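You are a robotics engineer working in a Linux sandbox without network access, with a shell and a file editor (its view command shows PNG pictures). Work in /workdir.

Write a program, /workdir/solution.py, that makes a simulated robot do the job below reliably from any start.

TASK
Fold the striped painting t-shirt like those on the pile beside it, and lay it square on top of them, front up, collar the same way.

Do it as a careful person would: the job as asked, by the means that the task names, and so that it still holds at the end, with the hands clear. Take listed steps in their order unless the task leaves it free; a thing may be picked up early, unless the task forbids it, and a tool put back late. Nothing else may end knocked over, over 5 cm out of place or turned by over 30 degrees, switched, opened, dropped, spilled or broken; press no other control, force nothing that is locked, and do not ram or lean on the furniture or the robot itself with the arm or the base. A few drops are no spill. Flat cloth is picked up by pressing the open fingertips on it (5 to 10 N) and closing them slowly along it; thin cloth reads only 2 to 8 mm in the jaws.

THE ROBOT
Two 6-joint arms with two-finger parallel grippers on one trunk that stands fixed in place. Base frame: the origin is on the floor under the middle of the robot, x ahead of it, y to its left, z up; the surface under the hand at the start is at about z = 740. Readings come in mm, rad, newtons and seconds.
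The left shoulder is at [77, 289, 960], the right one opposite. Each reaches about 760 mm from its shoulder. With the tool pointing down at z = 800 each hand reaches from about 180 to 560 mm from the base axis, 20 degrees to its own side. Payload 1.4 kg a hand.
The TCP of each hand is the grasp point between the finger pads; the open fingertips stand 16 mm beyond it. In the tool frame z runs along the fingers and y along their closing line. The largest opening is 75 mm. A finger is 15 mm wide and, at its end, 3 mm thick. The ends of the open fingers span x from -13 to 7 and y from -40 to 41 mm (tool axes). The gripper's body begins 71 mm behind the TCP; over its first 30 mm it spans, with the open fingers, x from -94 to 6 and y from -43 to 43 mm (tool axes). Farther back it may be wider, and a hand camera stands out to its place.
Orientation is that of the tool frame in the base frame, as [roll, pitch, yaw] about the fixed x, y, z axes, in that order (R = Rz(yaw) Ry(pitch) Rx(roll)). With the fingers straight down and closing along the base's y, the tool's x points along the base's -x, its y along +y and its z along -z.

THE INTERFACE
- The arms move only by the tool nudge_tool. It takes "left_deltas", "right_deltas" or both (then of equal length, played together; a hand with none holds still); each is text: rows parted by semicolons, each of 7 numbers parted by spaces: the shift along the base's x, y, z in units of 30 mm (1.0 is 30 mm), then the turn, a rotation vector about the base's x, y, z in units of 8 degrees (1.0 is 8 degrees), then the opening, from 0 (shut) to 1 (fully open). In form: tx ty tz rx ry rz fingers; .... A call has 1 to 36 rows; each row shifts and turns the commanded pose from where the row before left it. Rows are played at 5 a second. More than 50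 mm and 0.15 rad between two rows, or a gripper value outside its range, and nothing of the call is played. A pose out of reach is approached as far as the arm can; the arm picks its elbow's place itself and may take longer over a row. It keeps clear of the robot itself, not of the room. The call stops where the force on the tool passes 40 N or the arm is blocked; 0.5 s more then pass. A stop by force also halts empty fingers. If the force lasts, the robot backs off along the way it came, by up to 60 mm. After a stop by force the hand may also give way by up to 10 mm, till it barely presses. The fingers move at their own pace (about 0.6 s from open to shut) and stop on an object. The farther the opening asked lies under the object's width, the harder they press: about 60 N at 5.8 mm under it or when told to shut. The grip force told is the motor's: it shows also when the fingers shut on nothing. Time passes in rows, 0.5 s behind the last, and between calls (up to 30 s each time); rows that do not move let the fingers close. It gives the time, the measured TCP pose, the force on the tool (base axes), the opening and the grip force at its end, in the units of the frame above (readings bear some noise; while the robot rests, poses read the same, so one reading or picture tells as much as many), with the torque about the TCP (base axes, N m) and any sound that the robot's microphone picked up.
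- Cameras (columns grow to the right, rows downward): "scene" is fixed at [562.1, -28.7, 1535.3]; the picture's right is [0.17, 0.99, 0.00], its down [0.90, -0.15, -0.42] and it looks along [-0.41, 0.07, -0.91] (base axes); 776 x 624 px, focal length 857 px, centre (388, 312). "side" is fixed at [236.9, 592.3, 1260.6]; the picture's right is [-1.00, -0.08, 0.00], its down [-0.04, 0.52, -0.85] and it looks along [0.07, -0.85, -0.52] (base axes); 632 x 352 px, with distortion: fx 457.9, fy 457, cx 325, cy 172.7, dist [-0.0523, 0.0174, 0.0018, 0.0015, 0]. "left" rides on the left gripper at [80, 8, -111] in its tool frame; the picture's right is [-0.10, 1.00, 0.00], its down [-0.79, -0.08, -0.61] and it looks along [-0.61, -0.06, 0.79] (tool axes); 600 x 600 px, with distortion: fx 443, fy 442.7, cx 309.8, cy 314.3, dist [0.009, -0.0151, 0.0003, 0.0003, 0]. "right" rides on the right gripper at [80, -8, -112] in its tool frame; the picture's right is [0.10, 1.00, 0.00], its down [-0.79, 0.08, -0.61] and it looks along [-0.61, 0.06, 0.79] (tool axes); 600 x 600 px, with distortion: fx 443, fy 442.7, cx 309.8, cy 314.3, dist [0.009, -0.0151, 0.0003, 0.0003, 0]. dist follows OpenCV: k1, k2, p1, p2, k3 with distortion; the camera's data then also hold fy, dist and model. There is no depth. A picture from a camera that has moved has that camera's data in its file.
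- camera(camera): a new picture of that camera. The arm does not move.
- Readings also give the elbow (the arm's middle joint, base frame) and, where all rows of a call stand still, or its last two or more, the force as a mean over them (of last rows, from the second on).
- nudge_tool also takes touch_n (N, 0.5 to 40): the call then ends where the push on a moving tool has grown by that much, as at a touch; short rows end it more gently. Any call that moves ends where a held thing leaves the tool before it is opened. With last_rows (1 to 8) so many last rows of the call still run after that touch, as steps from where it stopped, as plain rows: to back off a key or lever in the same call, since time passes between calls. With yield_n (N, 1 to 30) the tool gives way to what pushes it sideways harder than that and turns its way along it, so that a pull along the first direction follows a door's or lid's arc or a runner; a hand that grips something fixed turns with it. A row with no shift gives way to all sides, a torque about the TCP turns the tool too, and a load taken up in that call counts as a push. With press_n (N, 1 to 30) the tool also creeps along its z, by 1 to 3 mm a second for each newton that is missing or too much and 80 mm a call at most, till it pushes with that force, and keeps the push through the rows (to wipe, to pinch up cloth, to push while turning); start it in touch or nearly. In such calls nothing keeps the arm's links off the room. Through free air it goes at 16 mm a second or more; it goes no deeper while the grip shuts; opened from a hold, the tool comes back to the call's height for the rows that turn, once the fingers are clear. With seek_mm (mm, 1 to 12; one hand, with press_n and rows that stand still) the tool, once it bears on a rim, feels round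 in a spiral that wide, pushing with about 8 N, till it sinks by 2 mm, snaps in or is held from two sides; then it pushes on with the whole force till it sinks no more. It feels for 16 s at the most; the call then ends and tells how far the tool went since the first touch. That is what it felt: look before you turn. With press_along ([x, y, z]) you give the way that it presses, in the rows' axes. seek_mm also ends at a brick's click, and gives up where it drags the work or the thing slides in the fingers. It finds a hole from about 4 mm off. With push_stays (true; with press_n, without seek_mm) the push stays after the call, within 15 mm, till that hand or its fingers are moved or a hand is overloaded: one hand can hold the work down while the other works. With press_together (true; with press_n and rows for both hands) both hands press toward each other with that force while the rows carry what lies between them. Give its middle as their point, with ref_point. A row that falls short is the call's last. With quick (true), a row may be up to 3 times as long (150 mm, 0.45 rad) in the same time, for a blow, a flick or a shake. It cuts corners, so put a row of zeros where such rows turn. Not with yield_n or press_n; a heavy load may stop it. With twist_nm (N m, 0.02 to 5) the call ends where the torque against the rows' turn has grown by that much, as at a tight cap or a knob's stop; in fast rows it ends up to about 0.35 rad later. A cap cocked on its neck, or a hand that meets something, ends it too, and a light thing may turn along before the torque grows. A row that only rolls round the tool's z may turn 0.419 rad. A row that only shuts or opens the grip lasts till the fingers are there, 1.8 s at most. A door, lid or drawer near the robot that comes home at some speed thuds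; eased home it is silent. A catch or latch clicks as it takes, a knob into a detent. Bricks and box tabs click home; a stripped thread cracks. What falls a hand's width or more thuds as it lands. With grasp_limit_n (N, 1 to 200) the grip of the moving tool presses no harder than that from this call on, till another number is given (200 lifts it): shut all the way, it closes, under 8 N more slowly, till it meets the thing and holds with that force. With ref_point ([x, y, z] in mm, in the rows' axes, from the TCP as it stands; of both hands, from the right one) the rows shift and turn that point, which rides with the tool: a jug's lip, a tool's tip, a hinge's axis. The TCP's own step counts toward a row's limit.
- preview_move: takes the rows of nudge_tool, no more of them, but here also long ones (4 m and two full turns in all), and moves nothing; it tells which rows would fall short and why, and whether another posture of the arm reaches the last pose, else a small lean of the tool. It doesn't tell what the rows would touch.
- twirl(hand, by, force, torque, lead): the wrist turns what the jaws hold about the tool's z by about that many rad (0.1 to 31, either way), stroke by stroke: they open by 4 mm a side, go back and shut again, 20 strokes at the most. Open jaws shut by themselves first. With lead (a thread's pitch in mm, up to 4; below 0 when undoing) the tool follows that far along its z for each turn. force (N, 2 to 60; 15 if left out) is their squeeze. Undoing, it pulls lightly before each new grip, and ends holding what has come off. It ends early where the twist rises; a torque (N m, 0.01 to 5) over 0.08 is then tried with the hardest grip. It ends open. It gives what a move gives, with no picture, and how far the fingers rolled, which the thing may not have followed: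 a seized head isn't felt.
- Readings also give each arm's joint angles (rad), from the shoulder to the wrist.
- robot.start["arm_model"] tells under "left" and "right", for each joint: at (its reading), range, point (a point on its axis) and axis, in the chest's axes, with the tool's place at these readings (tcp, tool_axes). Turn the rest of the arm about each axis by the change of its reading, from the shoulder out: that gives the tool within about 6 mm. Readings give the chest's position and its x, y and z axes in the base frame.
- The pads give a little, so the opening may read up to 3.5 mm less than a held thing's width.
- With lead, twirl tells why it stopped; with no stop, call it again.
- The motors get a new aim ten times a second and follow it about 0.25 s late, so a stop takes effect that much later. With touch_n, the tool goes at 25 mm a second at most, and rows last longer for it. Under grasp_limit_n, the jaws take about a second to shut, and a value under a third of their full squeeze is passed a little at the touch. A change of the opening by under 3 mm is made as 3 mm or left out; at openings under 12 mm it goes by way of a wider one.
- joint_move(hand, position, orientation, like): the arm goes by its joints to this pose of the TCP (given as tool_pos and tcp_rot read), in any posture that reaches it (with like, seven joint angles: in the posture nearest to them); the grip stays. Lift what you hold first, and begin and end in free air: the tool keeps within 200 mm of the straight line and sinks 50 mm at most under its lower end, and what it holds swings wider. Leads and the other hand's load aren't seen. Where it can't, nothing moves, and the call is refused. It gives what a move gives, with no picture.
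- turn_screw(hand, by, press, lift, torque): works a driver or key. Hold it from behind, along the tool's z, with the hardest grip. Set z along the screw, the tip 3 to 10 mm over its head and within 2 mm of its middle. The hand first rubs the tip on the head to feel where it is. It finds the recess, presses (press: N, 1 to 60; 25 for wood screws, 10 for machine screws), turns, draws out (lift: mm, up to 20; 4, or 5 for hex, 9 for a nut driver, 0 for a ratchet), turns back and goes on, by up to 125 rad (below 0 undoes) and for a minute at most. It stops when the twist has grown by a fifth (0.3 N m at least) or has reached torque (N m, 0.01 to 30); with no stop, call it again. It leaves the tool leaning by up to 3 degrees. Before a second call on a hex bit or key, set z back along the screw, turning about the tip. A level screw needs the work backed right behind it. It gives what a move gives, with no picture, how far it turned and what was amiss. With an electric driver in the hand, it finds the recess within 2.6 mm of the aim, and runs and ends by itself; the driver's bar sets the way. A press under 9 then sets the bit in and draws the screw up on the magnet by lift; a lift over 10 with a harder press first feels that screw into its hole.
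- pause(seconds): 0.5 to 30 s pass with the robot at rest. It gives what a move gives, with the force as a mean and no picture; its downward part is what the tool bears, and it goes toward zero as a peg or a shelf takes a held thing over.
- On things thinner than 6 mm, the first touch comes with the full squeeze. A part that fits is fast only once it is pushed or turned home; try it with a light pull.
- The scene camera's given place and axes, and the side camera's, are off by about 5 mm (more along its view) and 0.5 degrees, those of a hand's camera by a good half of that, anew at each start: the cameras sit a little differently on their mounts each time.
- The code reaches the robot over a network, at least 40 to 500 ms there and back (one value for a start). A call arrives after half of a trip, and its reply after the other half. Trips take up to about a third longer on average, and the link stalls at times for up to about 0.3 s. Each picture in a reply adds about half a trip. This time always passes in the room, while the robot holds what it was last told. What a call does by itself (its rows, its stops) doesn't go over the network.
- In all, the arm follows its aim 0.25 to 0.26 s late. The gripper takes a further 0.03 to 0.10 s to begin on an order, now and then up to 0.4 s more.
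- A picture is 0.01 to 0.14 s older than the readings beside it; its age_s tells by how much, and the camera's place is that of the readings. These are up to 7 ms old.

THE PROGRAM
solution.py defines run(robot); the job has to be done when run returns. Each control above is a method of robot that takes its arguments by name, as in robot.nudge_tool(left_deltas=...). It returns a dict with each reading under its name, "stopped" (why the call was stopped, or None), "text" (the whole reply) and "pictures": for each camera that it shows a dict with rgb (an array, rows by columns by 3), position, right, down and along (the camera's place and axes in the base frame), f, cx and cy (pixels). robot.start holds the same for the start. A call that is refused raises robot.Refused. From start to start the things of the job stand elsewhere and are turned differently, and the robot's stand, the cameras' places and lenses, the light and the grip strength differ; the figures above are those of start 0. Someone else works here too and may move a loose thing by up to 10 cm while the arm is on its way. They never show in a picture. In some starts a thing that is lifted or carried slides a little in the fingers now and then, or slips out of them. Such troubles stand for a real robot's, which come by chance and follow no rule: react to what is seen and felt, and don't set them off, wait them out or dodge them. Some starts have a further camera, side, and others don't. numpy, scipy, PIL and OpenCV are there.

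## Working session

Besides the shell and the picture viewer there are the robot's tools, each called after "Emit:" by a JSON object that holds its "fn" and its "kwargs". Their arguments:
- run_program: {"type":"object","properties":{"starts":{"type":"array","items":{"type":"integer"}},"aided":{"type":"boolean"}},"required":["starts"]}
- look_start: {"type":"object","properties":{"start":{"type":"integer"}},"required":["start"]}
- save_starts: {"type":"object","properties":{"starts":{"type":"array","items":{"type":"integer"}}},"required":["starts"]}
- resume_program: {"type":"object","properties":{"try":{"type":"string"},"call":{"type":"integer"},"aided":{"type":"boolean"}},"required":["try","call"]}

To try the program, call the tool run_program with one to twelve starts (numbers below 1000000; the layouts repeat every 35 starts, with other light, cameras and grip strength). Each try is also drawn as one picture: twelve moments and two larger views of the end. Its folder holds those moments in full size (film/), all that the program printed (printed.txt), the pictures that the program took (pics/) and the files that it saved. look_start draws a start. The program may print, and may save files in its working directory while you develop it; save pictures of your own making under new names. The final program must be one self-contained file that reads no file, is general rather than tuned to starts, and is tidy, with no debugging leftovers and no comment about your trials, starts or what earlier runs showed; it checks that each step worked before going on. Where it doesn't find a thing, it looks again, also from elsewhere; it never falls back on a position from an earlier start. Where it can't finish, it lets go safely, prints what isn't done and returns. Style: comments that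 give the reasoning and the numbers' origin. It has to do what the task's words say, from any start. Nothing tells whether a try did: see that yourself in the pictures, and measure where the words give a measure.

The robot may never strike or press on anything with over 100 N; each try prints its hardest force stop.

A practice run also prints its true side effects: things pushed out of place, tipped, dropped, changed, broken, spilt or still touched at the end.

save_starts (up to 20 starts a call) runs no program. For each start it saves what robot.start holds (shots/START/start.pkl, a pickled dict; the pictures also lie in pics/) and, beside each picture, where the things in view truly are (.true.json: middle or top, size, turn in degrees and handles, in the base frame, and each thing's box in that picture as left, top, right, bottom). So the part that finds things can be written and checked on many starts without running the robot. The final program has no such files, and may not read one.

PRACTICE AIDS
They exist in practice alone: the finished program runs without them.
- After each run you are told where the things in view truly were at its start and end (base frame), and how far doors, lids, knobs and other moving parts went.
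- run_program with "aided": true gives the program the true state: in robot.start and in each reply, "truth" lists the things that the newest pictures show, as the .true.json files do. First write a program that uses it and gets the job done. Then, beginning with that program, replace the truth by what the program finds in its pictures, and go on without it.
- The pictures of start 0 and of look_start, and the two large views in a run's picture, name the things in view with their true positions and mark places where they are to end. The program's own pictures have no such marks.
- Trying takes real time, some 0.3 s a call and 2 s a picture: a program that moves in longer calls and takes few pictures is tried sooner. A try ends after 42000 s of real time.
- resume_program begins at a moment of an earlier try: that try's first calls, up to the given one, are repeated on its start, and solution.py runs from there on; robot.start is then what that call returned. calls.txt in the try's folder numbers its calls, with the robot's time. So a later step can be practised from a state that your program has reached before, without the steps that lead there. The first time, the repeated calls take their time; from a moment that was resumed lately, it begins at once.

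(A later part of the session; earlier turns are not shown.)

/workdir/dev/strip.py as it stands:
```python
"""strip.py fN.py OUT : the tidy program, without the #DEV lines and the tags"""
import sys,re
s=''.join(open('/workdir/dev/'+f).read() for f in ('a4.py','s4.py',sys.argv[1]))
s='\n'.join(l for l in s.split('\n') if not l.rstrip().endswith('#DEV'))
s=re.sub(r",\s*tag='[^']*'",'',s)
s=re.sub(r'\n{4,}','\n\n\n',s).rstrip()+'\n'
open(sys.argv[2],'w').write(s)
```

View /tmp/a.png

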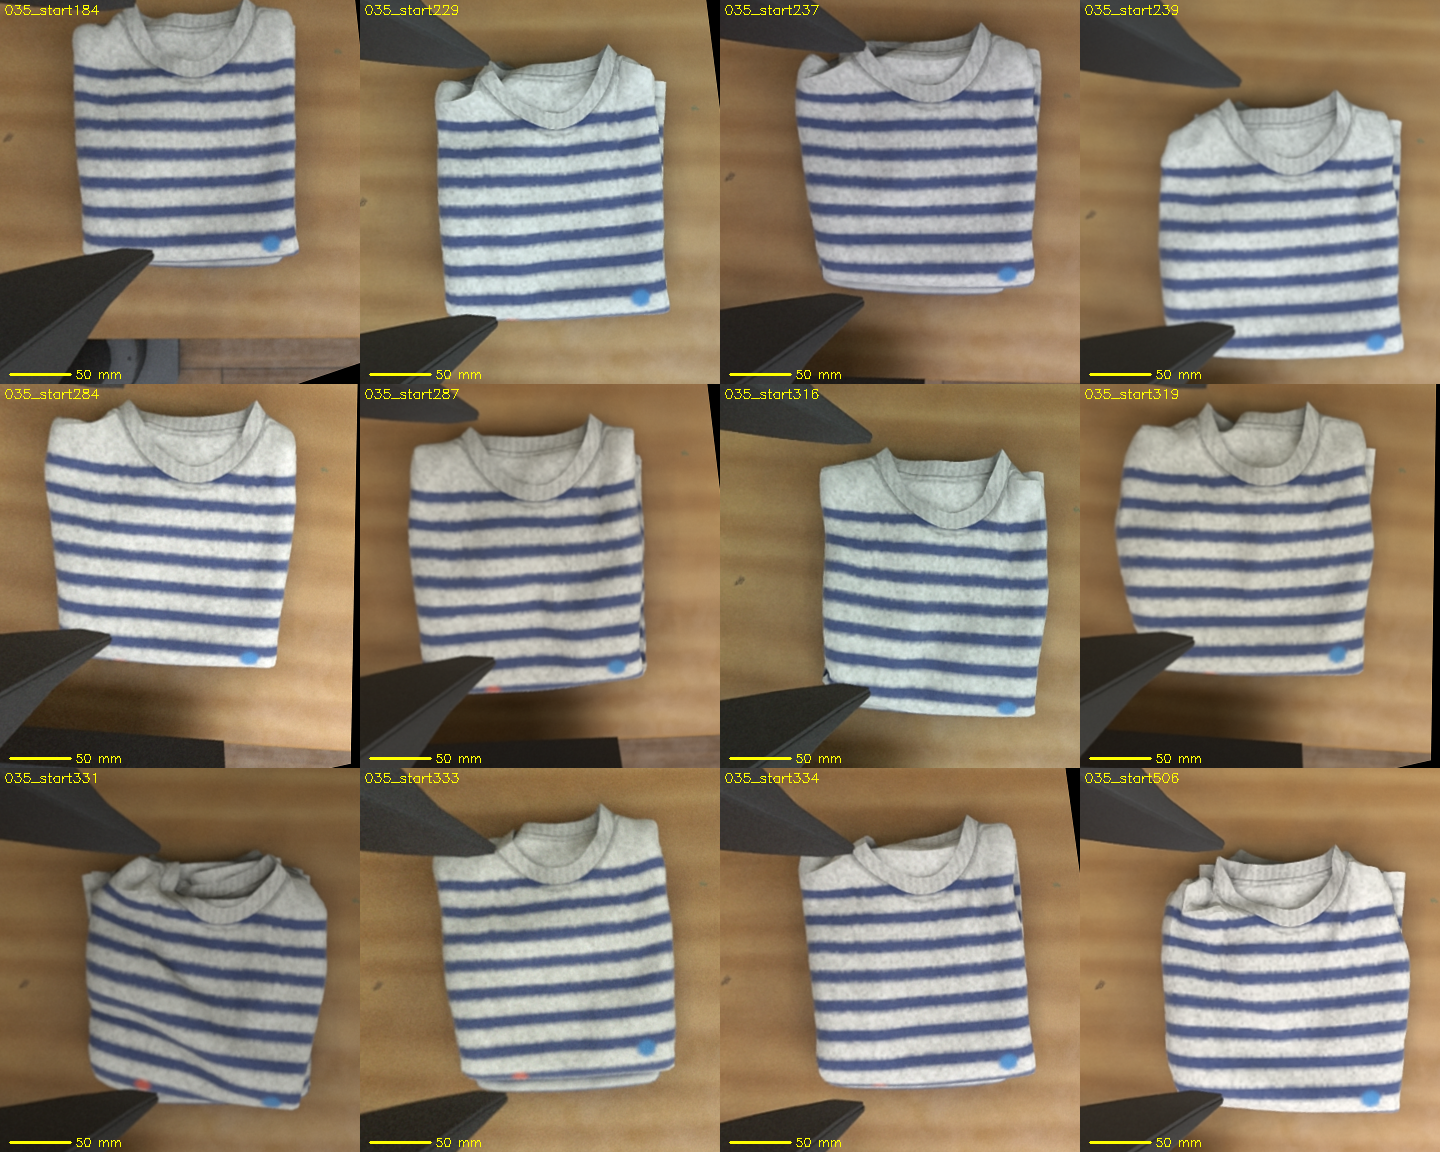

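View /tmp/b.png

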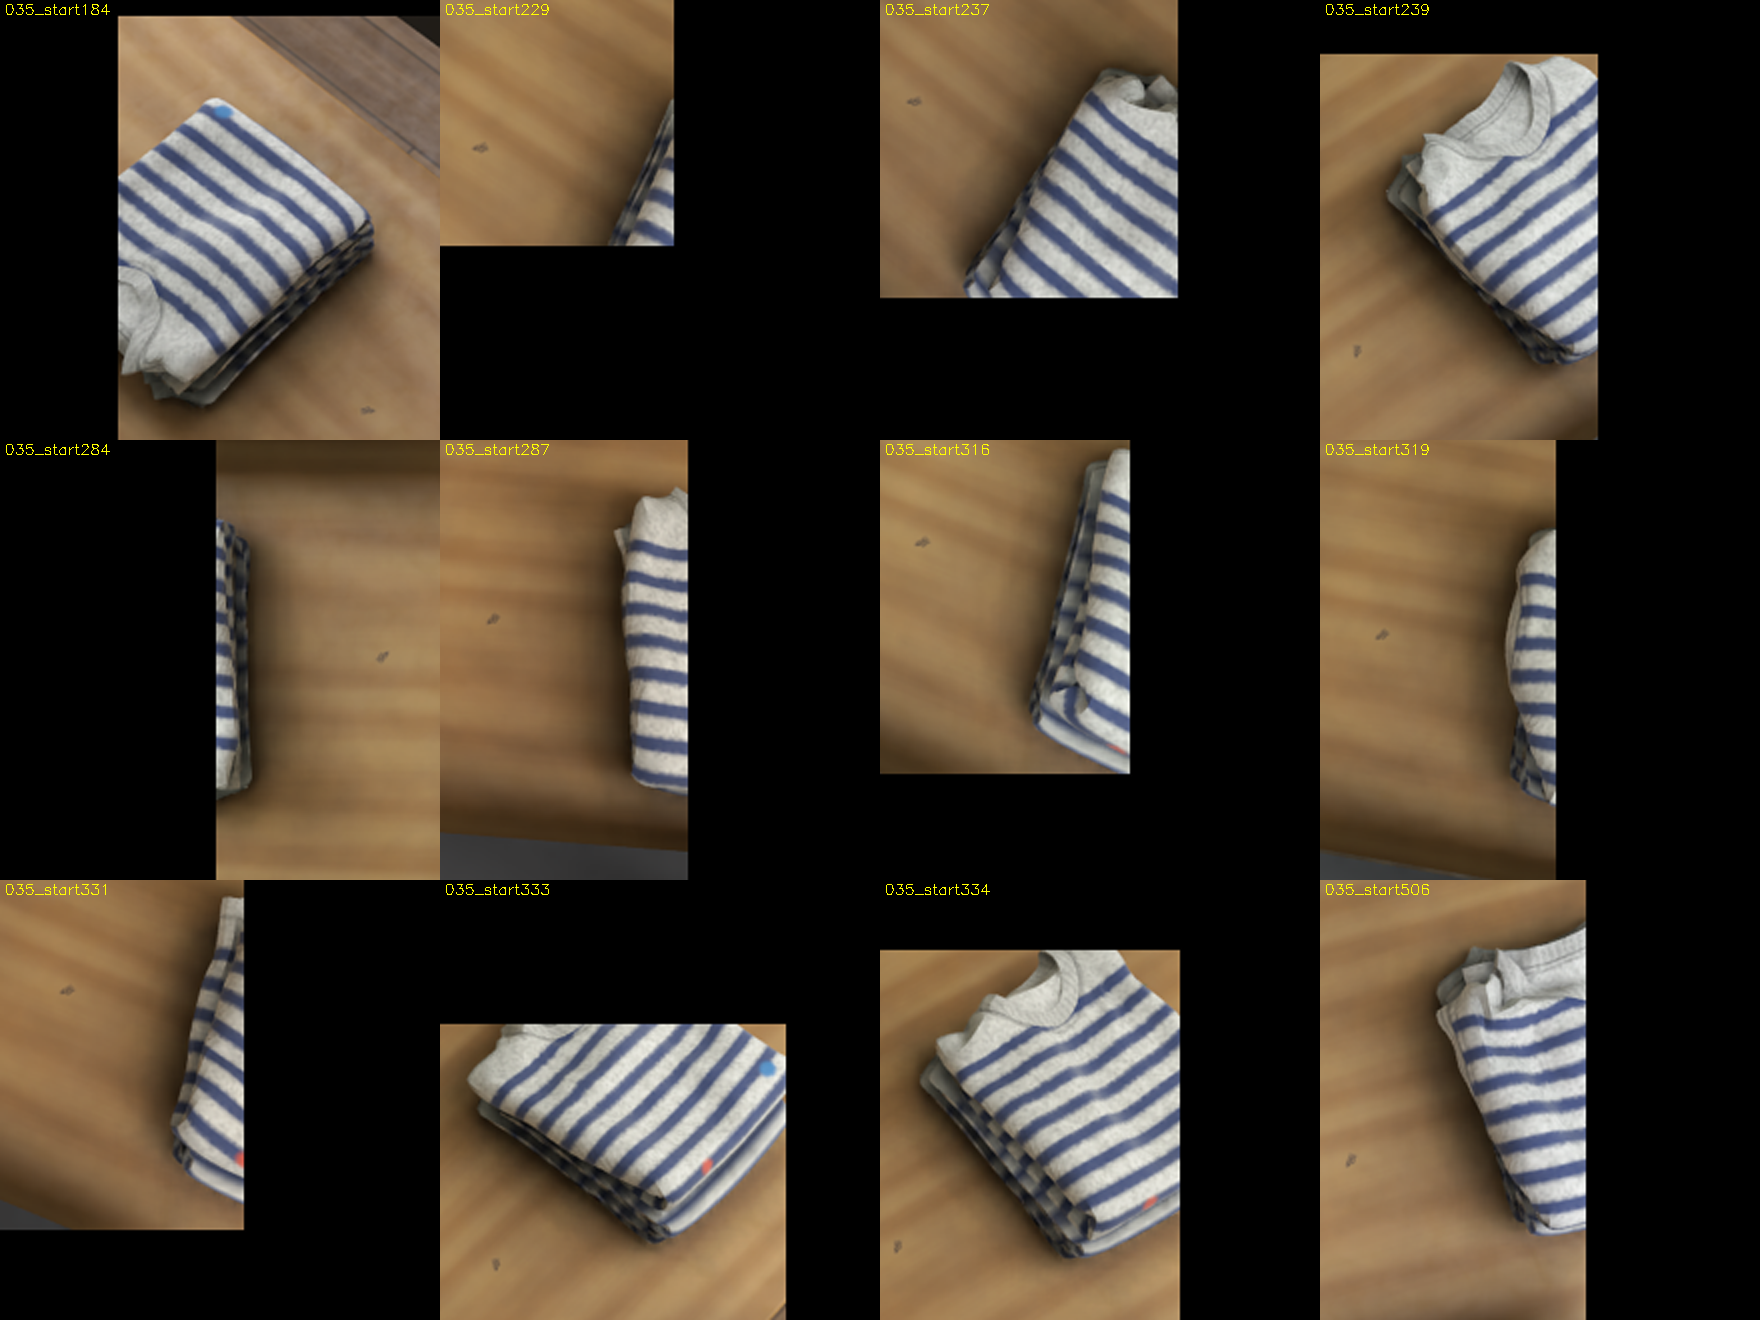

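```bash
cd /workdir && python3 dev/strip.py f18.py solution.py && cp solution.py dev/final_v3.py && wc -l solution.py && awk 'length>100' solution.py | wc -l; grep -n -i -E 'DEV|SID|log\(' solution.py | head; cat dev/f18.py
```

```text
1230 solution.py
0
1:"""Fold a t-shirt like those on the pile beside it, and lay it square on top of them.
5:2. Both hands lift the shirt by one fold line and lay it down face down, that side folded in.
6:3. They fold the other side in, which leaves a strip as wide as the pile.
99:    far the joints stay inside their ranges (rad). Lengths and ranges are those of
490:        inside = cv2.fillPoly(np.zeros((2 * half + 1,) * 2, np.float32),
492:        # Cloth counts inside the outline, and table in a band round it.
493:        scores = cv2.matchTemplate(coarse, 2 * inside - cv2.dilate(inside, disc(9)), cv2.TM_CCORR)
501:    """Distance of points from an outline that runs clockwise; below 0 inside."""
502:    sides = np.roll(outline, -1, 0) - outline
504:    away = away - sides * np.clip(dot(away, sides) / dot(sides, sides), 0, 1)
DRY = globals().get('DRY', False); LIGHT = True                                         #DEV
NTOP, TRUTH = [0], {}                                                                   #DEV
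def note(reply):                                                                        #DEV
    ts = [t for t in reply.get('truth') or [] if isinstance(t, dict)]; zs = [t['centre'][2] for t in ts if 'corners' not in t]   #DEV
    for t in ts: TRUTH[t['name'] + ('' if 'corners' in t else ' up' if (t['centre'][2] > np.mean(zs) if len(zs) > 1 else t['centre'][2] > 760) else ' low')] = t   #DEV
    return reply                                                                        #DEV
def truth(tag):                                                                         #DEV
    for n, t in sorted(TRUTH.items()):                                                  #DEV
        if 'shirt' in n: log('    TRUTH', tag, n[-4:], *[np.array(t[k]).ravel().round() for k in ('centre', 'yaw', 'tilt', 'own_corners', 'neck', 'top_z') if k in t])   #DEV
    TRUTH.clear()                                                                       #DEV
def pics(arms, *cs):                                                                    #DEV
    if LIGHT: return                                                                    #DEV
    for c in cs:                                                                        #DEV
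        try: note(arms.robot.camera(camera=c))                                          #DEV
        except arms.robot.Refused: pass                                                 #DEV
def savetop(arms, views, z, name, region=None):                                         #DEV
    W = np.array([v.from_above(cv2.erode(np.float32(v.marks != 0), disc(3)) + .002, arms.errors, z) for v in views])   #DEV
    W = W / np.array([1 + (np.linalg.norm(GRID - v.camera(arms.errors)[0][:2], axis=2) / 200) ** 6 for v in views])   #DEV
    im = (np.array([v.from_above(v.rgb, arms.errors, z) for v in views]) * W[..., None]).sum(0) / (W.sum(0)[..., None] + 1e-12)   #DEV
    im = cv2.resize(np.uint8(np.clip(im, 0, 255)), None, fx=2, fy=2, interpolation=cv2.INTER_CUBIC)   #DEV
    if region is not None: cv2.drawContours(im, [2 * c for c in cv2.findContours(region, 0, 1)[0]], -1, (0, 255, 0), 1)   #DEV
    NTOP[0] += 1; cv2.imwrite('top%02d_%s.png' % (NTOP[0], name), im[::-1, ::-1, ::-1])   #DEV
    pickle.dump((arms.errors, [(v.hand, v.tcp, v.axes) for v in views]), open('top%02d.pkl' % NTOP[0], 'wb'))   #DEV
FAKE = {}                                                                               #DEV
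# --------------------------------------------------------------------------------------
# Looking
# --------------------------------------------------------------------------------------

def pair(middle, z, angle, span):
    """Places for both hands, the left one on the side that the angle points to."""
    return at(middle + np.outer([0.5, -0.5], span * heading(angle)), z)


def snap(arms, hands=(LEFT, RIGHT)):
    """A new view from each of these hands."""
    pictures = [arms.robot.camera(camera=HANDS[k])["pictures"][HANDS[k]] for k in hands]
    return [View(k, picture, *arms.measured(), arms.widths()[k])
            for k, picture in zip(hands, pictures)]


def look(arms, middle, angle, span, gaps):
    """Views from both sides of a place, from 260 mm up, where the two cameras together
    cover a whole shirt. The fingers hide a part of each, and another part with another gap."""
    tips, views = pair(middle, TABLE + 260, angle + 90, span), []
    for gap in gaps:
        arms.move(aim(tips, np.add([-90, 90], angle), 0, 0, gap, 0), tag='look')
        views += snap(arms)
    return views


def look_down(arms, places):
    """Views from the right hand alone, the only one that reaches over the pile. At this
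    height it does not reach beyond x = 400."""
    arms.move(aim([360, 240, 1000], -45, 0, 0, hand=LEFT), tag='aside')
    views = []
    for x, y in places:
        arms.move(aim([min(x, 400), y, 1045], 90, -20, 0, OPEN, hand=RIGHT), tag='see pile')
        views += snap(arms, [RIGHT])
    return views


def find_shirt(arms):
    """The flat shirt's pose, and the views that show it. Its outline also calibrates the
    hands, so it is seen in postures like those of the work: each hand once far out."""
    for middle in ([410, 30], [410, 130], [380, -80]):
        views = look(arms, middle, 0, 410, [OPEN])
        pose = search(table_map(views, arms.errors, TABLE + 2), SHIRT, range(-180, 180, 6))
        arms.move(aim([[540, 210, 880], [350, 60, 900]], [-45, 30], [15, 20], 0), tag='cal')
        views += snap(arms)
        arms.move(aim([[400, 190, 950], [400, -130, 950]], [-20, 20], 0, 0),
                  aim([[390, 10, 900], [520, -130, 880]], [-45, 45], [25, 15], 0), tag='cal')
        views += snap(arms)
        if DRY: return TRUE.copy(), views                                               #DEV
        # The second fit starts near the answer, and so is not led off by other edges.
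        pose, errors = fit_shirt(views, *fit_shirt(views, pose, arms.errors))
        seen, alike = agreement(table_map(views, errors, TABLE + 2), filled(placed(SHIRT, pose)))
        log('    SHIRT', pose, 'agree %.2f %.2f' % (seen, alike), np.degrees(errors[:, :6]).ravel()); truth('shirt')   #DEV
        if seen > 0.5 and alike > 0.88:
            arms.errors = errors
            savetop(arms, views, TABLE + 2, 'cal', filled(placed(SHIRT, pose)))          #DEV
            return pose, views
    raise Trouble("no shirt lies flat on the table")


def find_pile(arms, shirt, expected=None):
    """The pile as (x, y, angle of its collar, length, width). Shirt is the region of the map
    to leave out, or None once it lies on the pile. The pile is looked for where it is
    expected, then ever farther round."""
    tours = [[(370, -300), (370, -470)], [(300, -570), (400, -390), (400, -180)]]
    z, size = PILE_RIM, np.array([228.0, 188.0])      # half the shirt's length, by 188
    if expected is not None:
        tours.insert(0, expected[:2] + [(20, 0), (20, -70)])
        size = expected[3:]
    if shirt is None:
        # With the new shirt on top the outline is widest higher up, and looks a little larger.
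        z, size, shirt = PILE_TOP, size + [8, 20], np.zeros(GRID.shape[:2], np.uint8)
    views = []
    for tour in tours:
        views += look_down(arms, tour)
        if DRY: return FAKE['pile'].copy()                                              #DEV
        marks = table_map(views, arms.errors, z) * (1 - cv2.dilate(shirt, disc(9)))
        pose = search(marks, FOLDED * size, range(0, 180, 6))
        # The outline is nearly the same all four ways round, but the collar's end is plain.
        ways = pose[2] + np.arange(4) * 90
        end = [(68, -55), (90, -55), (90, 55), (68, 55)]
        blue = np.array([striped(views, arms.errors, z, placed(end, np.r_[pose[:2], way]))
                         for way in ways])
        way = (ways[(blue - np.roll(blue, 2)).argmin()] + 180) % 360 - 180
        pose = search(marks, FOLDED * size, way + np.arange(-12, 13, 4))
        pile = fit_pile(views, arms.errors, np.r_[pose, size], z)
        seen, alike = agreement(marks, filled(placed(FOLDED * pile[3:], pile)))
        log('    PILE', pile, 'meant', expected, 'agree %.2f %.2f stripes' % (seen, alike), (blue * 1000).round()); truth('pile'); savetop(arms, views, z + 10, 'pile', filled(placed(FOLDED * pile[3:], pile)))   #DEV
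        if seen > 0.55 and alike > 0.75:
            return pile if expected is None else np.r_[pile[:3], expected[3:]]
    raise Trouble("the pile is not to be seen on the right")


def survey(arms, frame, pile):
    """The shape of the partly folded shirt, which was laid down at the frame."""
    for shift in ([0, 0], [-30, -70], [-30, 70]):
        views = look(arms, placed((-135, 145), frame) + shift, frame[2], 470, [0, OPEN])
        marks = table_map(views, arms.errors, TABLE + 7)
        marks[filled(placed(FOLDED * (pile[3:] + 24), pile)) > 0] = -1
        region = cloth_region(marks, placed((-70, 170), frame))
        if DRY: region = filled(placed(np.array(FAKE['shape'], float), frame))           #DEV
        seen, _ = agreement(marks, region)
        pics(arms, 'scene', 'side'); savetop(arms, views, TABLE + 10, 'shape', region); log('    seen %.2f area %.0f' % (seen, region.sum() * CELL ** 2)); truth('shape')   #DEV
        if DRY: seen = 1                                                                 #DEV
        # Even as a strip it covers more than 400 by 150 mm, and it keeps its length of 445.
        if seen > 0.9 and region.sum() * CELL ** 2 > 400 * 150:
            shape = Shape(region, frame[2])
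            s = shape; log('    SHAPE angle %.1f' % s.angle, 'ends', s.ends, 'corners', s.corners(0).ravel(), s.corners(1).ravel(), 'widths', s.widths())   #DEV
            if abs(np.ptp(shape.ends) - 445) < 45:
                return shape
    raise Trouble("the shirt does not lie as it should")


def hem_swing(arms, pile, expected):
    """How much nearer the far corner of the dragged strip's hem lies than expected (in the
    pile's axes). Only the right hand sees it, past the cloth that it holds. Unless bare table
    shows beside the corner, the corner is hidden, and no swing is told."""
    views = snap(arms, [RIGHT])
    marks = table_map(views, arms.errors, TABLE + 7)
    region = cloth_region(marks, placed(expected + [-40, 45], pile))
    savetop(arms, views, TABLE + 7, 'hem', region); truth('hem')                         #DEV
    along, across = local(GRID[region > 0], pile).T
    end = along[abs(across + 45) < 30].max(initial=0)
    far = across[abs(along - end + 35) < 15].min(initial=0)
    beside = marks[filled(placed([(end - back, far - out) for back, out in
                                  ((20, 5), (50, 5), (50, 15), (20, 15))], pile)) > 0]
    log('    HEM end %.0f expected %.0f swing %.0f beside %.2f' % (end, expected[0], far - expected[1], beside.mean()))   #DEV
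    seen = abs(end - expected[0]) < 50 and beside.sum() < -0.7 * beside.size
    return far - expected[1] if seen else 0


def see_collar(arms, pile):
    """Views of the finished stack, and whether its collar lies flat. The first stripe runs
    55 mm ahead of the middle, and a collar that has curled back hides it."""
    views = look_down(arms, pile[:2] + [(0, 50), (10, -25), (20, -100)])
    bands = ([(a, -55), (b, -55), (b, 55), (a, 55)] for a, b in ((42, 85), (-30, 20)))
    yoke, chest = (striped(views, arms.errors, PILE_TOP + 20, placed(band, pile)) for band in bands)
    log('    YOKE %.3f %.3f ratio %.2f' % (yoke, chest, yoke / chest)); savetop(arms, views, PILE_TOP + 20, 'yoke', filled(placed(FOLDED * pile[3:], pile)))   #DEV
    return views, yoke > 0.1 * chest


# --------------------------------------------------------------------------------------
# Handling cloth
# --------------------------------------------------------------------------------------

def pinch(arms, spots, angles, gap, force, via, check, shift=0, least=1.5, creep=0):
    """Both hands press on the cloth at the spots and close, moving by the shift as they do.
    Check gets the views from just above and returns the spots, corrected; so does this. A
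    grip thinner than least has too few layers. It is tried again, wider, harder, and farther
    on by the creep."""
    shift = shift + np.zeros((2, 2))
    stages = ((spots, TABLE + 36, 0), (spots, TABLE, force), (spots + shift, TABLE, force))
    states = np.array([aim(at(xy, z), *angles, gap, -push * UP)[0] for xy, z, push in stages])
    angles = arms.ease(states, tied=False)[1, :, ANGLES]
    log('    pinch', spots.ravel(), angles.ravel())                                      #DEV
    # A pitched finger stands on an edge of its end, and a pressing arm draws in by 5 mm.
    lean = np.sin(np.radians(angles[:, 1]))
    z = TABLE + 1 + np.maximum(7 * lean, -16 * lean)
    lead = (5 - 14 * np.maximum(lean, 0))[:, None] * unit(spots - BASES[:, :2])
    arms.move(via, aim(at(spots + lead, z + 36), *angles.T, gap), tag='hover')
    spots = check(snap(arms))
    hands, travel = np.array([LEFT, RIGHT]), shift
    for more in (0, 2, 4):
        spots[hands] += creep if more else 0
        xy, low = (spots + lead)[hands], z[hands]
        again = [aim(at(xy, low + 2), push=0, hand=hands, rows=2),
                 aim(at(xy, low + 12), gap=gap + 3 * more, hand=hands, rows=3)] if more else []
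        # The push is asked for only after a slow touch: a fast one peaks at over 40 N.
        arms.move(*again, aim(at(xy, low + 12), *angles[hands].T, hand=hands),
                  aim(at(xy, low), push=-UP, hand=hands, rows=3),
                  aim(push=-(force + more) * UP, hand=hands, rows=4), aim(),
                  aim(at(xy + travel[hands], low), gap=0, hand=hands, rows=6), aim(), tag='pinch')
        pics(arms, 'left', 'right'); log('    GRIP', arms.widths(), 'lag', (spots + shift - arms.pose()[0][:, :2]).ravel())   #DEV
        # Friction may have held a hand back from where it was to close.
        travel = travel + 1.3 * np.clip(spots + shift - arms.pose()[0][:, :2], -15, 15)
        hands = np.flatnonzero(arms.widths() < least)
        if not len(hands):
            break
    if arms.widths().min() < 1:
        raise Trouble("the fingers got no hold of the shirt")
    arms.holding = True
    return spots


def pinch_edge(arms, shape, near, inward, angles, force, via, depth=12, extra=0, **retry):
    """A grip on the very edge, which leaves no curl: one finger stands on the table outside
    it and sweeps it against the other, which stays on the cloth. For that the hand goes
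    inward by nearly half its gap, and by the extra that it lags. Returns the grips."""
    gap, sweep = 44, 18
    inward = inward + np.zeros((2, 2))
    spots = np.array([shape.edge(*line) for line in zip(near, inward)]) + depth * inward
    log('    edge moved', ((spots - near) * inward).sum(1) - depth)                       #DEV

    def check(views):
        log('    HOVER agree %.2f %.2f' % agreement(table_map(views, arms.errors, TABLE + 5), shape.region))   #DEV
< truncated lines 232-441 >
...ack', lack[:, (shifts == shift).all(1)].ravel())   #DEV
            if np.hypot(*shift) < 28:       # so little the hands make up for by leaning
                return pose, views
            slide_shirt(self.arms, pose, shift, self.inner)
        raise Trouble("the shirt stays out of reach")

    def fold_first_side(self):
        """Lift the shirt by its right fold line, turn it a quarter, and lay it down away
        from the robot. It then lies face down, collar to the right, that side folded in."""
        arms = self.arms
        pose, views = self.place_shirt()

        def check(close_views):
            if DRY: return self.grips(pose)                                              #DEV
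            found, errors = fit_shirt(views + close_views, pose, arms.errors)
            marks = table_map(close_views, errors, TABLE + 2)
            log('    HOVER', found, 'agree %.2f %.2f' % agreement(marks, filled(placed(SHIRT, found))))   #DEV
            if agreement(marks, filled(placed(SHIRT, found)))[1] < 0.8:
                raise Trouble("the shirt has been moved")
            arms.errors = errors
            return self.grips(found)

        # Front and back together read 3 mm; with the front alone the shirt would shear.
        spots, yaw = self.grips(pose), pose[2] + np.array([-12, 10])
        via = aim(at(spots + [[30, 70], [0, -50]], 850), yaw, 0, 0, 46)
        middle = pinch(arms, spots, (yaw, 0, 0), 46, 9, via, check, least=2.4).mean(0)
        span, first_yaw = np.hypot(*(spots[0] - spots[1])) + 2, arms.state[:, 3]

        def hold(middle, z, turned=1, pitch=0, **more):
            """The fold held taut, turned by this part of the quarter. High up, the wrists
            follow the turn only partly, and lean."""
            angle = (pose[2] + 180) * (1 - turned) + (self.frame[2] + 90) * turned
            last_yaw = np.array([-100, -73] if turned == 1 and z < 900 else [-80, -45])
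            return aim(pair(middle, z, angle, span), first_yaw * (1 - turned) + last_yaw * turned,
                       pitch, 16 * (z > 1000), push=0, step=38, **more)

        def short_of_fold(way):
            return placed((-way, span / 2), self.frame)

        # The body hangs 240 mm from the grips, which take up 23 mm, and the sleeve 340 mm.
        # Lifted clear, the sleeve swings to the near side and touches down first.
        body = HALF_SHIRT[0][1] + self.pile[4] / 2 - 23
        laying = [hold(short_of_fold(290 - way), TABLE + z)
                  for way, z in lay_down(body, 285 - body)]
        arms.move(hold(middle, 785, 0, None, rows=2), hold(middle + [0, 50], 850, 0.2),
                  hold((middle + [380, 90]) / 2, 910, 0.42),
                  hold(short_of_fold(150) - [20, 90], 970, 0.68),
                  hold(short_of_fold(302), TABLE + 345), hold(short_of_fold(327), TABLE + 352),
                  aim(), hold(short_of_fold(290), TABLE + body + 12), *laying,
                  hold(short_of_fold(0), TABLE + 22), tag='R1')
        release(arms)
        FAKE['shape'] = [(23, 386), (23, -40), (-120, -62), (-315, 47), (-262, 140), (-229, 125), (-229, 386)]   #DEV

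    def fold_second_side(self):
        """Fold the near side over by its hem corner and its cuff, to the pile's width."""
        arms = self.arms
        shape = survey(arms, self.frame, self.pile)
        # With one side in, the hem is about 250 mm wide instead of 332.
        if shape.widths()[-1] > 295:
            raise Trouble("the first side does not stay folded")
        (near, end), (far, _) = shape.corners(1)
        outermost = shape.points @ [-1, -0.25]      # slanted, to pick the cuff's upper corner
        cuff = shape.points[outermost > outermost.max() - 3].mean(0)
        edges = np.array([(near, end - 13), cuff])
        # The strip is made 5 mm narrower than the pile: it spreads when it is folded in half.
        flaps = np.array([far, shape.sides(cuff[1])[1]]) - edges[:, 0] - self.pile[4] + [4, 6]
        edges, yaw = edges @ shape.axes, shape.angle + np.array([-90, 90])
        log('    edges', edges.ravel(), 'flaps', flaps)                                   #DEV
        via = aim(at(edges + 30 * shape.across, 860), yaw, 0, 0, 44)
        grips = pinch_edge(arms, shape, edges, shape.across, (yaw, 0, 0), 7, via)
        # An edge travels twice its flap; the grips are 34 mm in, before and after. The arch
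        # is flatter than a half circle, so that it does not lift the rest.
        ways = np.maximum(2 * flaps - 68, 10)
        arch = ((0.03, 0.13), (0.25, 0.31), (0.5, 0.36), (0.78, 0.23), (1, 0))
        # A sleeve that lies turned toward the hem would pull a pleat into the shoulder. So
        # the cuff is brought to 108 mm from the collar's tips, as it is on the flat shirt.
        # Turned so, the sleeve reaches farther across, by its slope of 0.55.
        turn = np.array([0, np.clip(cuff[1] - shape.ends[0] - 108, 0, 45)])
        travel = np.c_[ways + 0.55 * turn, -turn] @ shape.axes
        arms.move(*[aim(at(grips + part * travel, TABLE + np.array([14, 18]) + rise * ways),
                        push=0, step=25) for part, rise in arch], tag='S3')
        release(arms)
        FAKE['shape'] = [(23, 386), (23, -40), (-69, -64), (-161, -40), (-161, 386)]     #DEV
        self.strip = survey(arms, self.frame, self.pile)
        if self.strip.widths().max() > self.pile[4] + 40:
            raise Trouble("the second side does not stay folded")

    def carry(self, poses):
        """Slide the pile with both hands. Only the weight on it keeps the lower shirt from
        arching up between them, to a squeeze of about 2 N a shirt; they use two thirds of it."""
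        self.pile, shirts = poses[-1], 3 if self.region is None else 2
        carry_pile(self.arms, poses, 1.35 * shirts)

    def push(self, y, angle):
        """Push the pile straight to this y."""
        pile, self.pile = self.pile, np.r_[self.pile[0], y, angle, self.pile[3:]]
        push_pile(self.arms, pile, self.pile)

    def bring_pile(self, strip):
        """Set the pile in line with the strip, collar to collar, with 26 mm between them
        for the fingers."""
        arms, self.region = self.arms, strip.region
        middle = strip.sides(strip.ends.mean()).mean()
        goal = np.r_[[middle, strip.ends[0] - 26 - self.pile[3] / 2] @ strip.axes,
                     strip.angle + 90, self.pile[3:]]
        for left in range(6)[::-1]:
            pile = self.pile = find_pile(arms, self.region, self.pile)
            if self.home is None:
                self.home = pile
            # The fold goes by where the pile is seen, so it may be a little off the goal.
            off = abs(np.r_[strip.axes @ (pile - goal)[:2], pile[2] - goal[2]])
            log('    OFF', strip.axes @ (pile - goal)[:2], pile[2] - goal[2])             #DEV
            if (off < np.multiply([13, 14, 5], 1 if left > 1 else 1.6)).all():
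                return
            if pile[1] < TURN_Y - 35:
                self.push(TURN_Y, pile[2])
            else:
                # It is turned with room for its corners to swing, and slips a little on the
                # last stretch.
                clear, beyond = (goal + np.r_[way * strip.along, 0, 0, 0] for way in (-36, 6))
                self.carry([pile, clear, beyond] if off[2] > 15 else [pile, goal])
        raise Trouble("the pile could not be set in line with the shirt")

    def fold_onto_pile(self):
        """Drag the strip by its shoulders till the hem lies on the pile's collar end, then
        bring the shoulders back over it. That makes the last fold in place, front up."""
        arms = self.arms
        strip, self.strip = self.strip or survey(arms, self.frame, self.pile), None
        self.bring_pile(strip)
        pile = self.pile
        # Each corner is taken along its diagonal, and only just: a deep bite leaves a crease.
        # The right hand, stretched far out, lags more and must keep off the collar's tip.
        # The left one reads 3 mm or more with the upper flap in it; without, that flap would
        # swing open and leave its sleeve hanging down the pile. It lies nearer the hem.
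        corners = strip.corners(0)
        corners[:, 1] = corners[:, 1].mean() + np.array([3, 4])
        corners, yaw = corners @ strip.axes, np.array([-45, 42])
        angles = (strip.angle + yaw, [20, 8], 7)
        via = aim(at(corners + [[-30, 110], [0, 0]], 880), *angles, 44)
        grips = pinch_edge(arms, strip, corners, heading(strip.angle + yaw + 90).T, angles, 8, via,
                           depth=7, extra=[0, 6], least=[2.7, 1.75], creep=7 * strip.along)
        middle, span = grips.mean(0), np.hypot(*(grips[0] - grips[1])) + 10
        aside = middle @ strip.across - strip.sides(strip.ends.mean()).mean()           #DEV
        length = strip.ends[1] - middle @ strip.along
        skew = -np.diff(arms.pose()[0][:, :2] @ strip.along)[0]    # the left hand's, to the hem
        log('    S4 length %.0f span %.0f aside %.0f skew %.1f' % (length, span, aside, skew))   #DEV

        def hold(middle, z, slope, angle, yaw, pitch, roll=0, step=30, askew=0, **more):
            """The cloth leaves the hands at the slope: 0 is to the left, 90 is down."""
            run, drop = (skew + askew) * heading(slope)
            tips = pair(middle, z, angle + 180, span)
            tips += np.outer([0.5, -0.5], at(run * heading(angle + 90), -drop))
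            return aim(tips, np.add(angle, yaw), pitch, roll, push=0, step=step, **more)

        def over(way, z, slope, *angles, out=0, **more):
            """Over the pile, this far in from its collar end, and out from the robot. The
            upper half, 185 mm long, can go out only by turning about the fold."""
            return hold(placed((pile[3] / 2 - way, 2 - out), pile), PILE_TOP + z, slope,
                        pile[2] - 90, *angles, askew=-out * span / 185, **more)

        # Half way, the hem is still on the table, and shows how the strip is running. It is
        # aimed 7 mm to the near side, since it drifts outward in the rest of the drag.
        way, z = 105, 148
        arms.move(hold(middle, 785, 30, strip.angle, yaw, None, rows=2),
                  hold(middle - 12 * strip.along, 880, 50, strip.angle, yaw, [30, 12]),
                  over(0, z, 65, yaw, [45, 16]), over(way, z, 65, yaw, [55, 16], -5), tag='pull')
        expected = np.array([pile[3] / 2 - way + trail(length, PILE_TOP + z - TABLE),
                             7 - strip.widths()[-1] / 2])
        # The strip is stiff in its plane: one hand ahead by 1 mm swings the hem by 2 to 3 mm.
        skew += np.clip(0.5 * hem_swing(arms, pile, expected), -15, 15)
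        # The hem is to end 21 mm inside the tips of the pile's collar. The right hand pitches
        # forward, which draws its elbow back from where the left wrist comes.
        way, z = 21 + trail(length, 255), 255
        arms.move(over(135, 185, 65, yaw, [55, 22]), over(190, 240, 65, yaw, [58, 30], 0),
                  over(way, z, 65, [-52, 42], [60, 33], step=22), tag='drag')
        pics(arms, 'scene', 'side', 'right'); truth('drag')                              #DEV
        # An arc about the pile's other end keeps the upper half taut; slack, it would kink.
        # It bows outward, so that the loose sleeve falls inside. The grips lie 55 to 60 mm
        # below the collar's tips, and end just above the layers.
        arms.move(over(238, 205, 90, [-52, 42], [58, 32], out=8),
                  over(172, 182, 115, [-35, 42], [44, 22], -10, out=20),
                  over(127, 145, 135, [-20, 41], [30, 13], -22, out=22),
                  over(89, 100, 150, [-10, 40], [25, 12], -30, out=16),
                  over(59, 38, 170, [-10, 40], [20, 12], -30, out=1, step=22), tag='S4')
        self.region = None
        # Swept forward, the fingers lay the collar flat instead of leaving it standing.
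        release(arms, 35 * heading(pile[2]))

    def check_stack(self):
        """Lay a curled collar flat, and see that the shirt keeps within the 25 mm allowed of
        the pile's edges."""
        arms, pile = self.arms, self.pile
        views, flat = see_collar(arms, pile)
        if not flat:
            stroke_collar(arms, pile)
            views, flat = see_collar(arms, pile)
        if not flat:
            print("In doubt: the collar is curled, or it lies a little far back.")
        if DRY: return                                                                   #DEV
        region = cloth_region(table_map(views, arms.errors, PILE_TOP + 18), pile[:2])
        points = local(GRID[region > 0], pile)
        pics(arms, 'scene', 'side'); truth('done')                                       #DEV
        log('    RESULT', points.min(0) + pile[3:] / 2, points.max(0) - pile[3:] / 2); savetop(arms, views, PILE_TOP + 20, 'done', filled(placed(FOLDED * pile[3:], pile)))   #DEV
        overhang = (abs(points) - pile[3:] / 2).max()
        if overhang > 25:
            raise Trouble("it stands out over the pile's edge by %.0f mm" % overhang)

    def return_pile(self):
        """Turn the pile back and push it to where it stood: if it can be, to within about
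        half of the 50 mm and 30 degrees that are allowed."""
        arms, home = self.arms, self.home
        for left in range(6)[::-1]:
            pile = self.pile = find_pile(arms, self.region, self.pile)
            off, within_reach = abs(pile - home), pile[1] > TURN_Y - 35
            # A push squares the pile by itself, but does not mend its x.
            astray = (off[[0, 2]] > ([28, 16] if within_reach and left > 3 else [38, 22])).any()
            if not astray and off[1] < 20:
                return
            if left and astray and within_reach:
                # Both ways of moving it drift outward, together by about a centimetre.
                self.carry([pile, np.r_[home[0] - 10, TURN_Y, home[2:]]])
            elif left:
                self.push(TURN_Y if astray else home[1], home[2])
        raise Trouble("it stays out of place")


def run(robot):
    if DRY: FAKE['pile'] = np.array([*PILE0[:2], 1, 227, 187.])                          #DEV
    log('VARIANT', {}); camera = robot.camera; robot.camera = lambda **k: note(camera(**k))   #DEV
    job = Job(robot)
    try:
        job.attempt(job.fold_first_side)
        job.attempt(job.fold_second_side)
        job.attempt(job.fold_onto_pile)
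        job.attempt(job.check_stack, tries=1)
    except Trouble as trouble:
        log('FAILED', trouble)                                                           #DEV
        print("Not done: the shirt is not folded square on the pile (%s)." % trouble)
    if job.home is not None:
        try:
            job.attempt(job.return_pile, tries=2)
        except Trouble as trouble:
            log('FAILED', trouble)                                                       #DEV
            print("Not done: the pile is not put back (%s)." % trouble)
```

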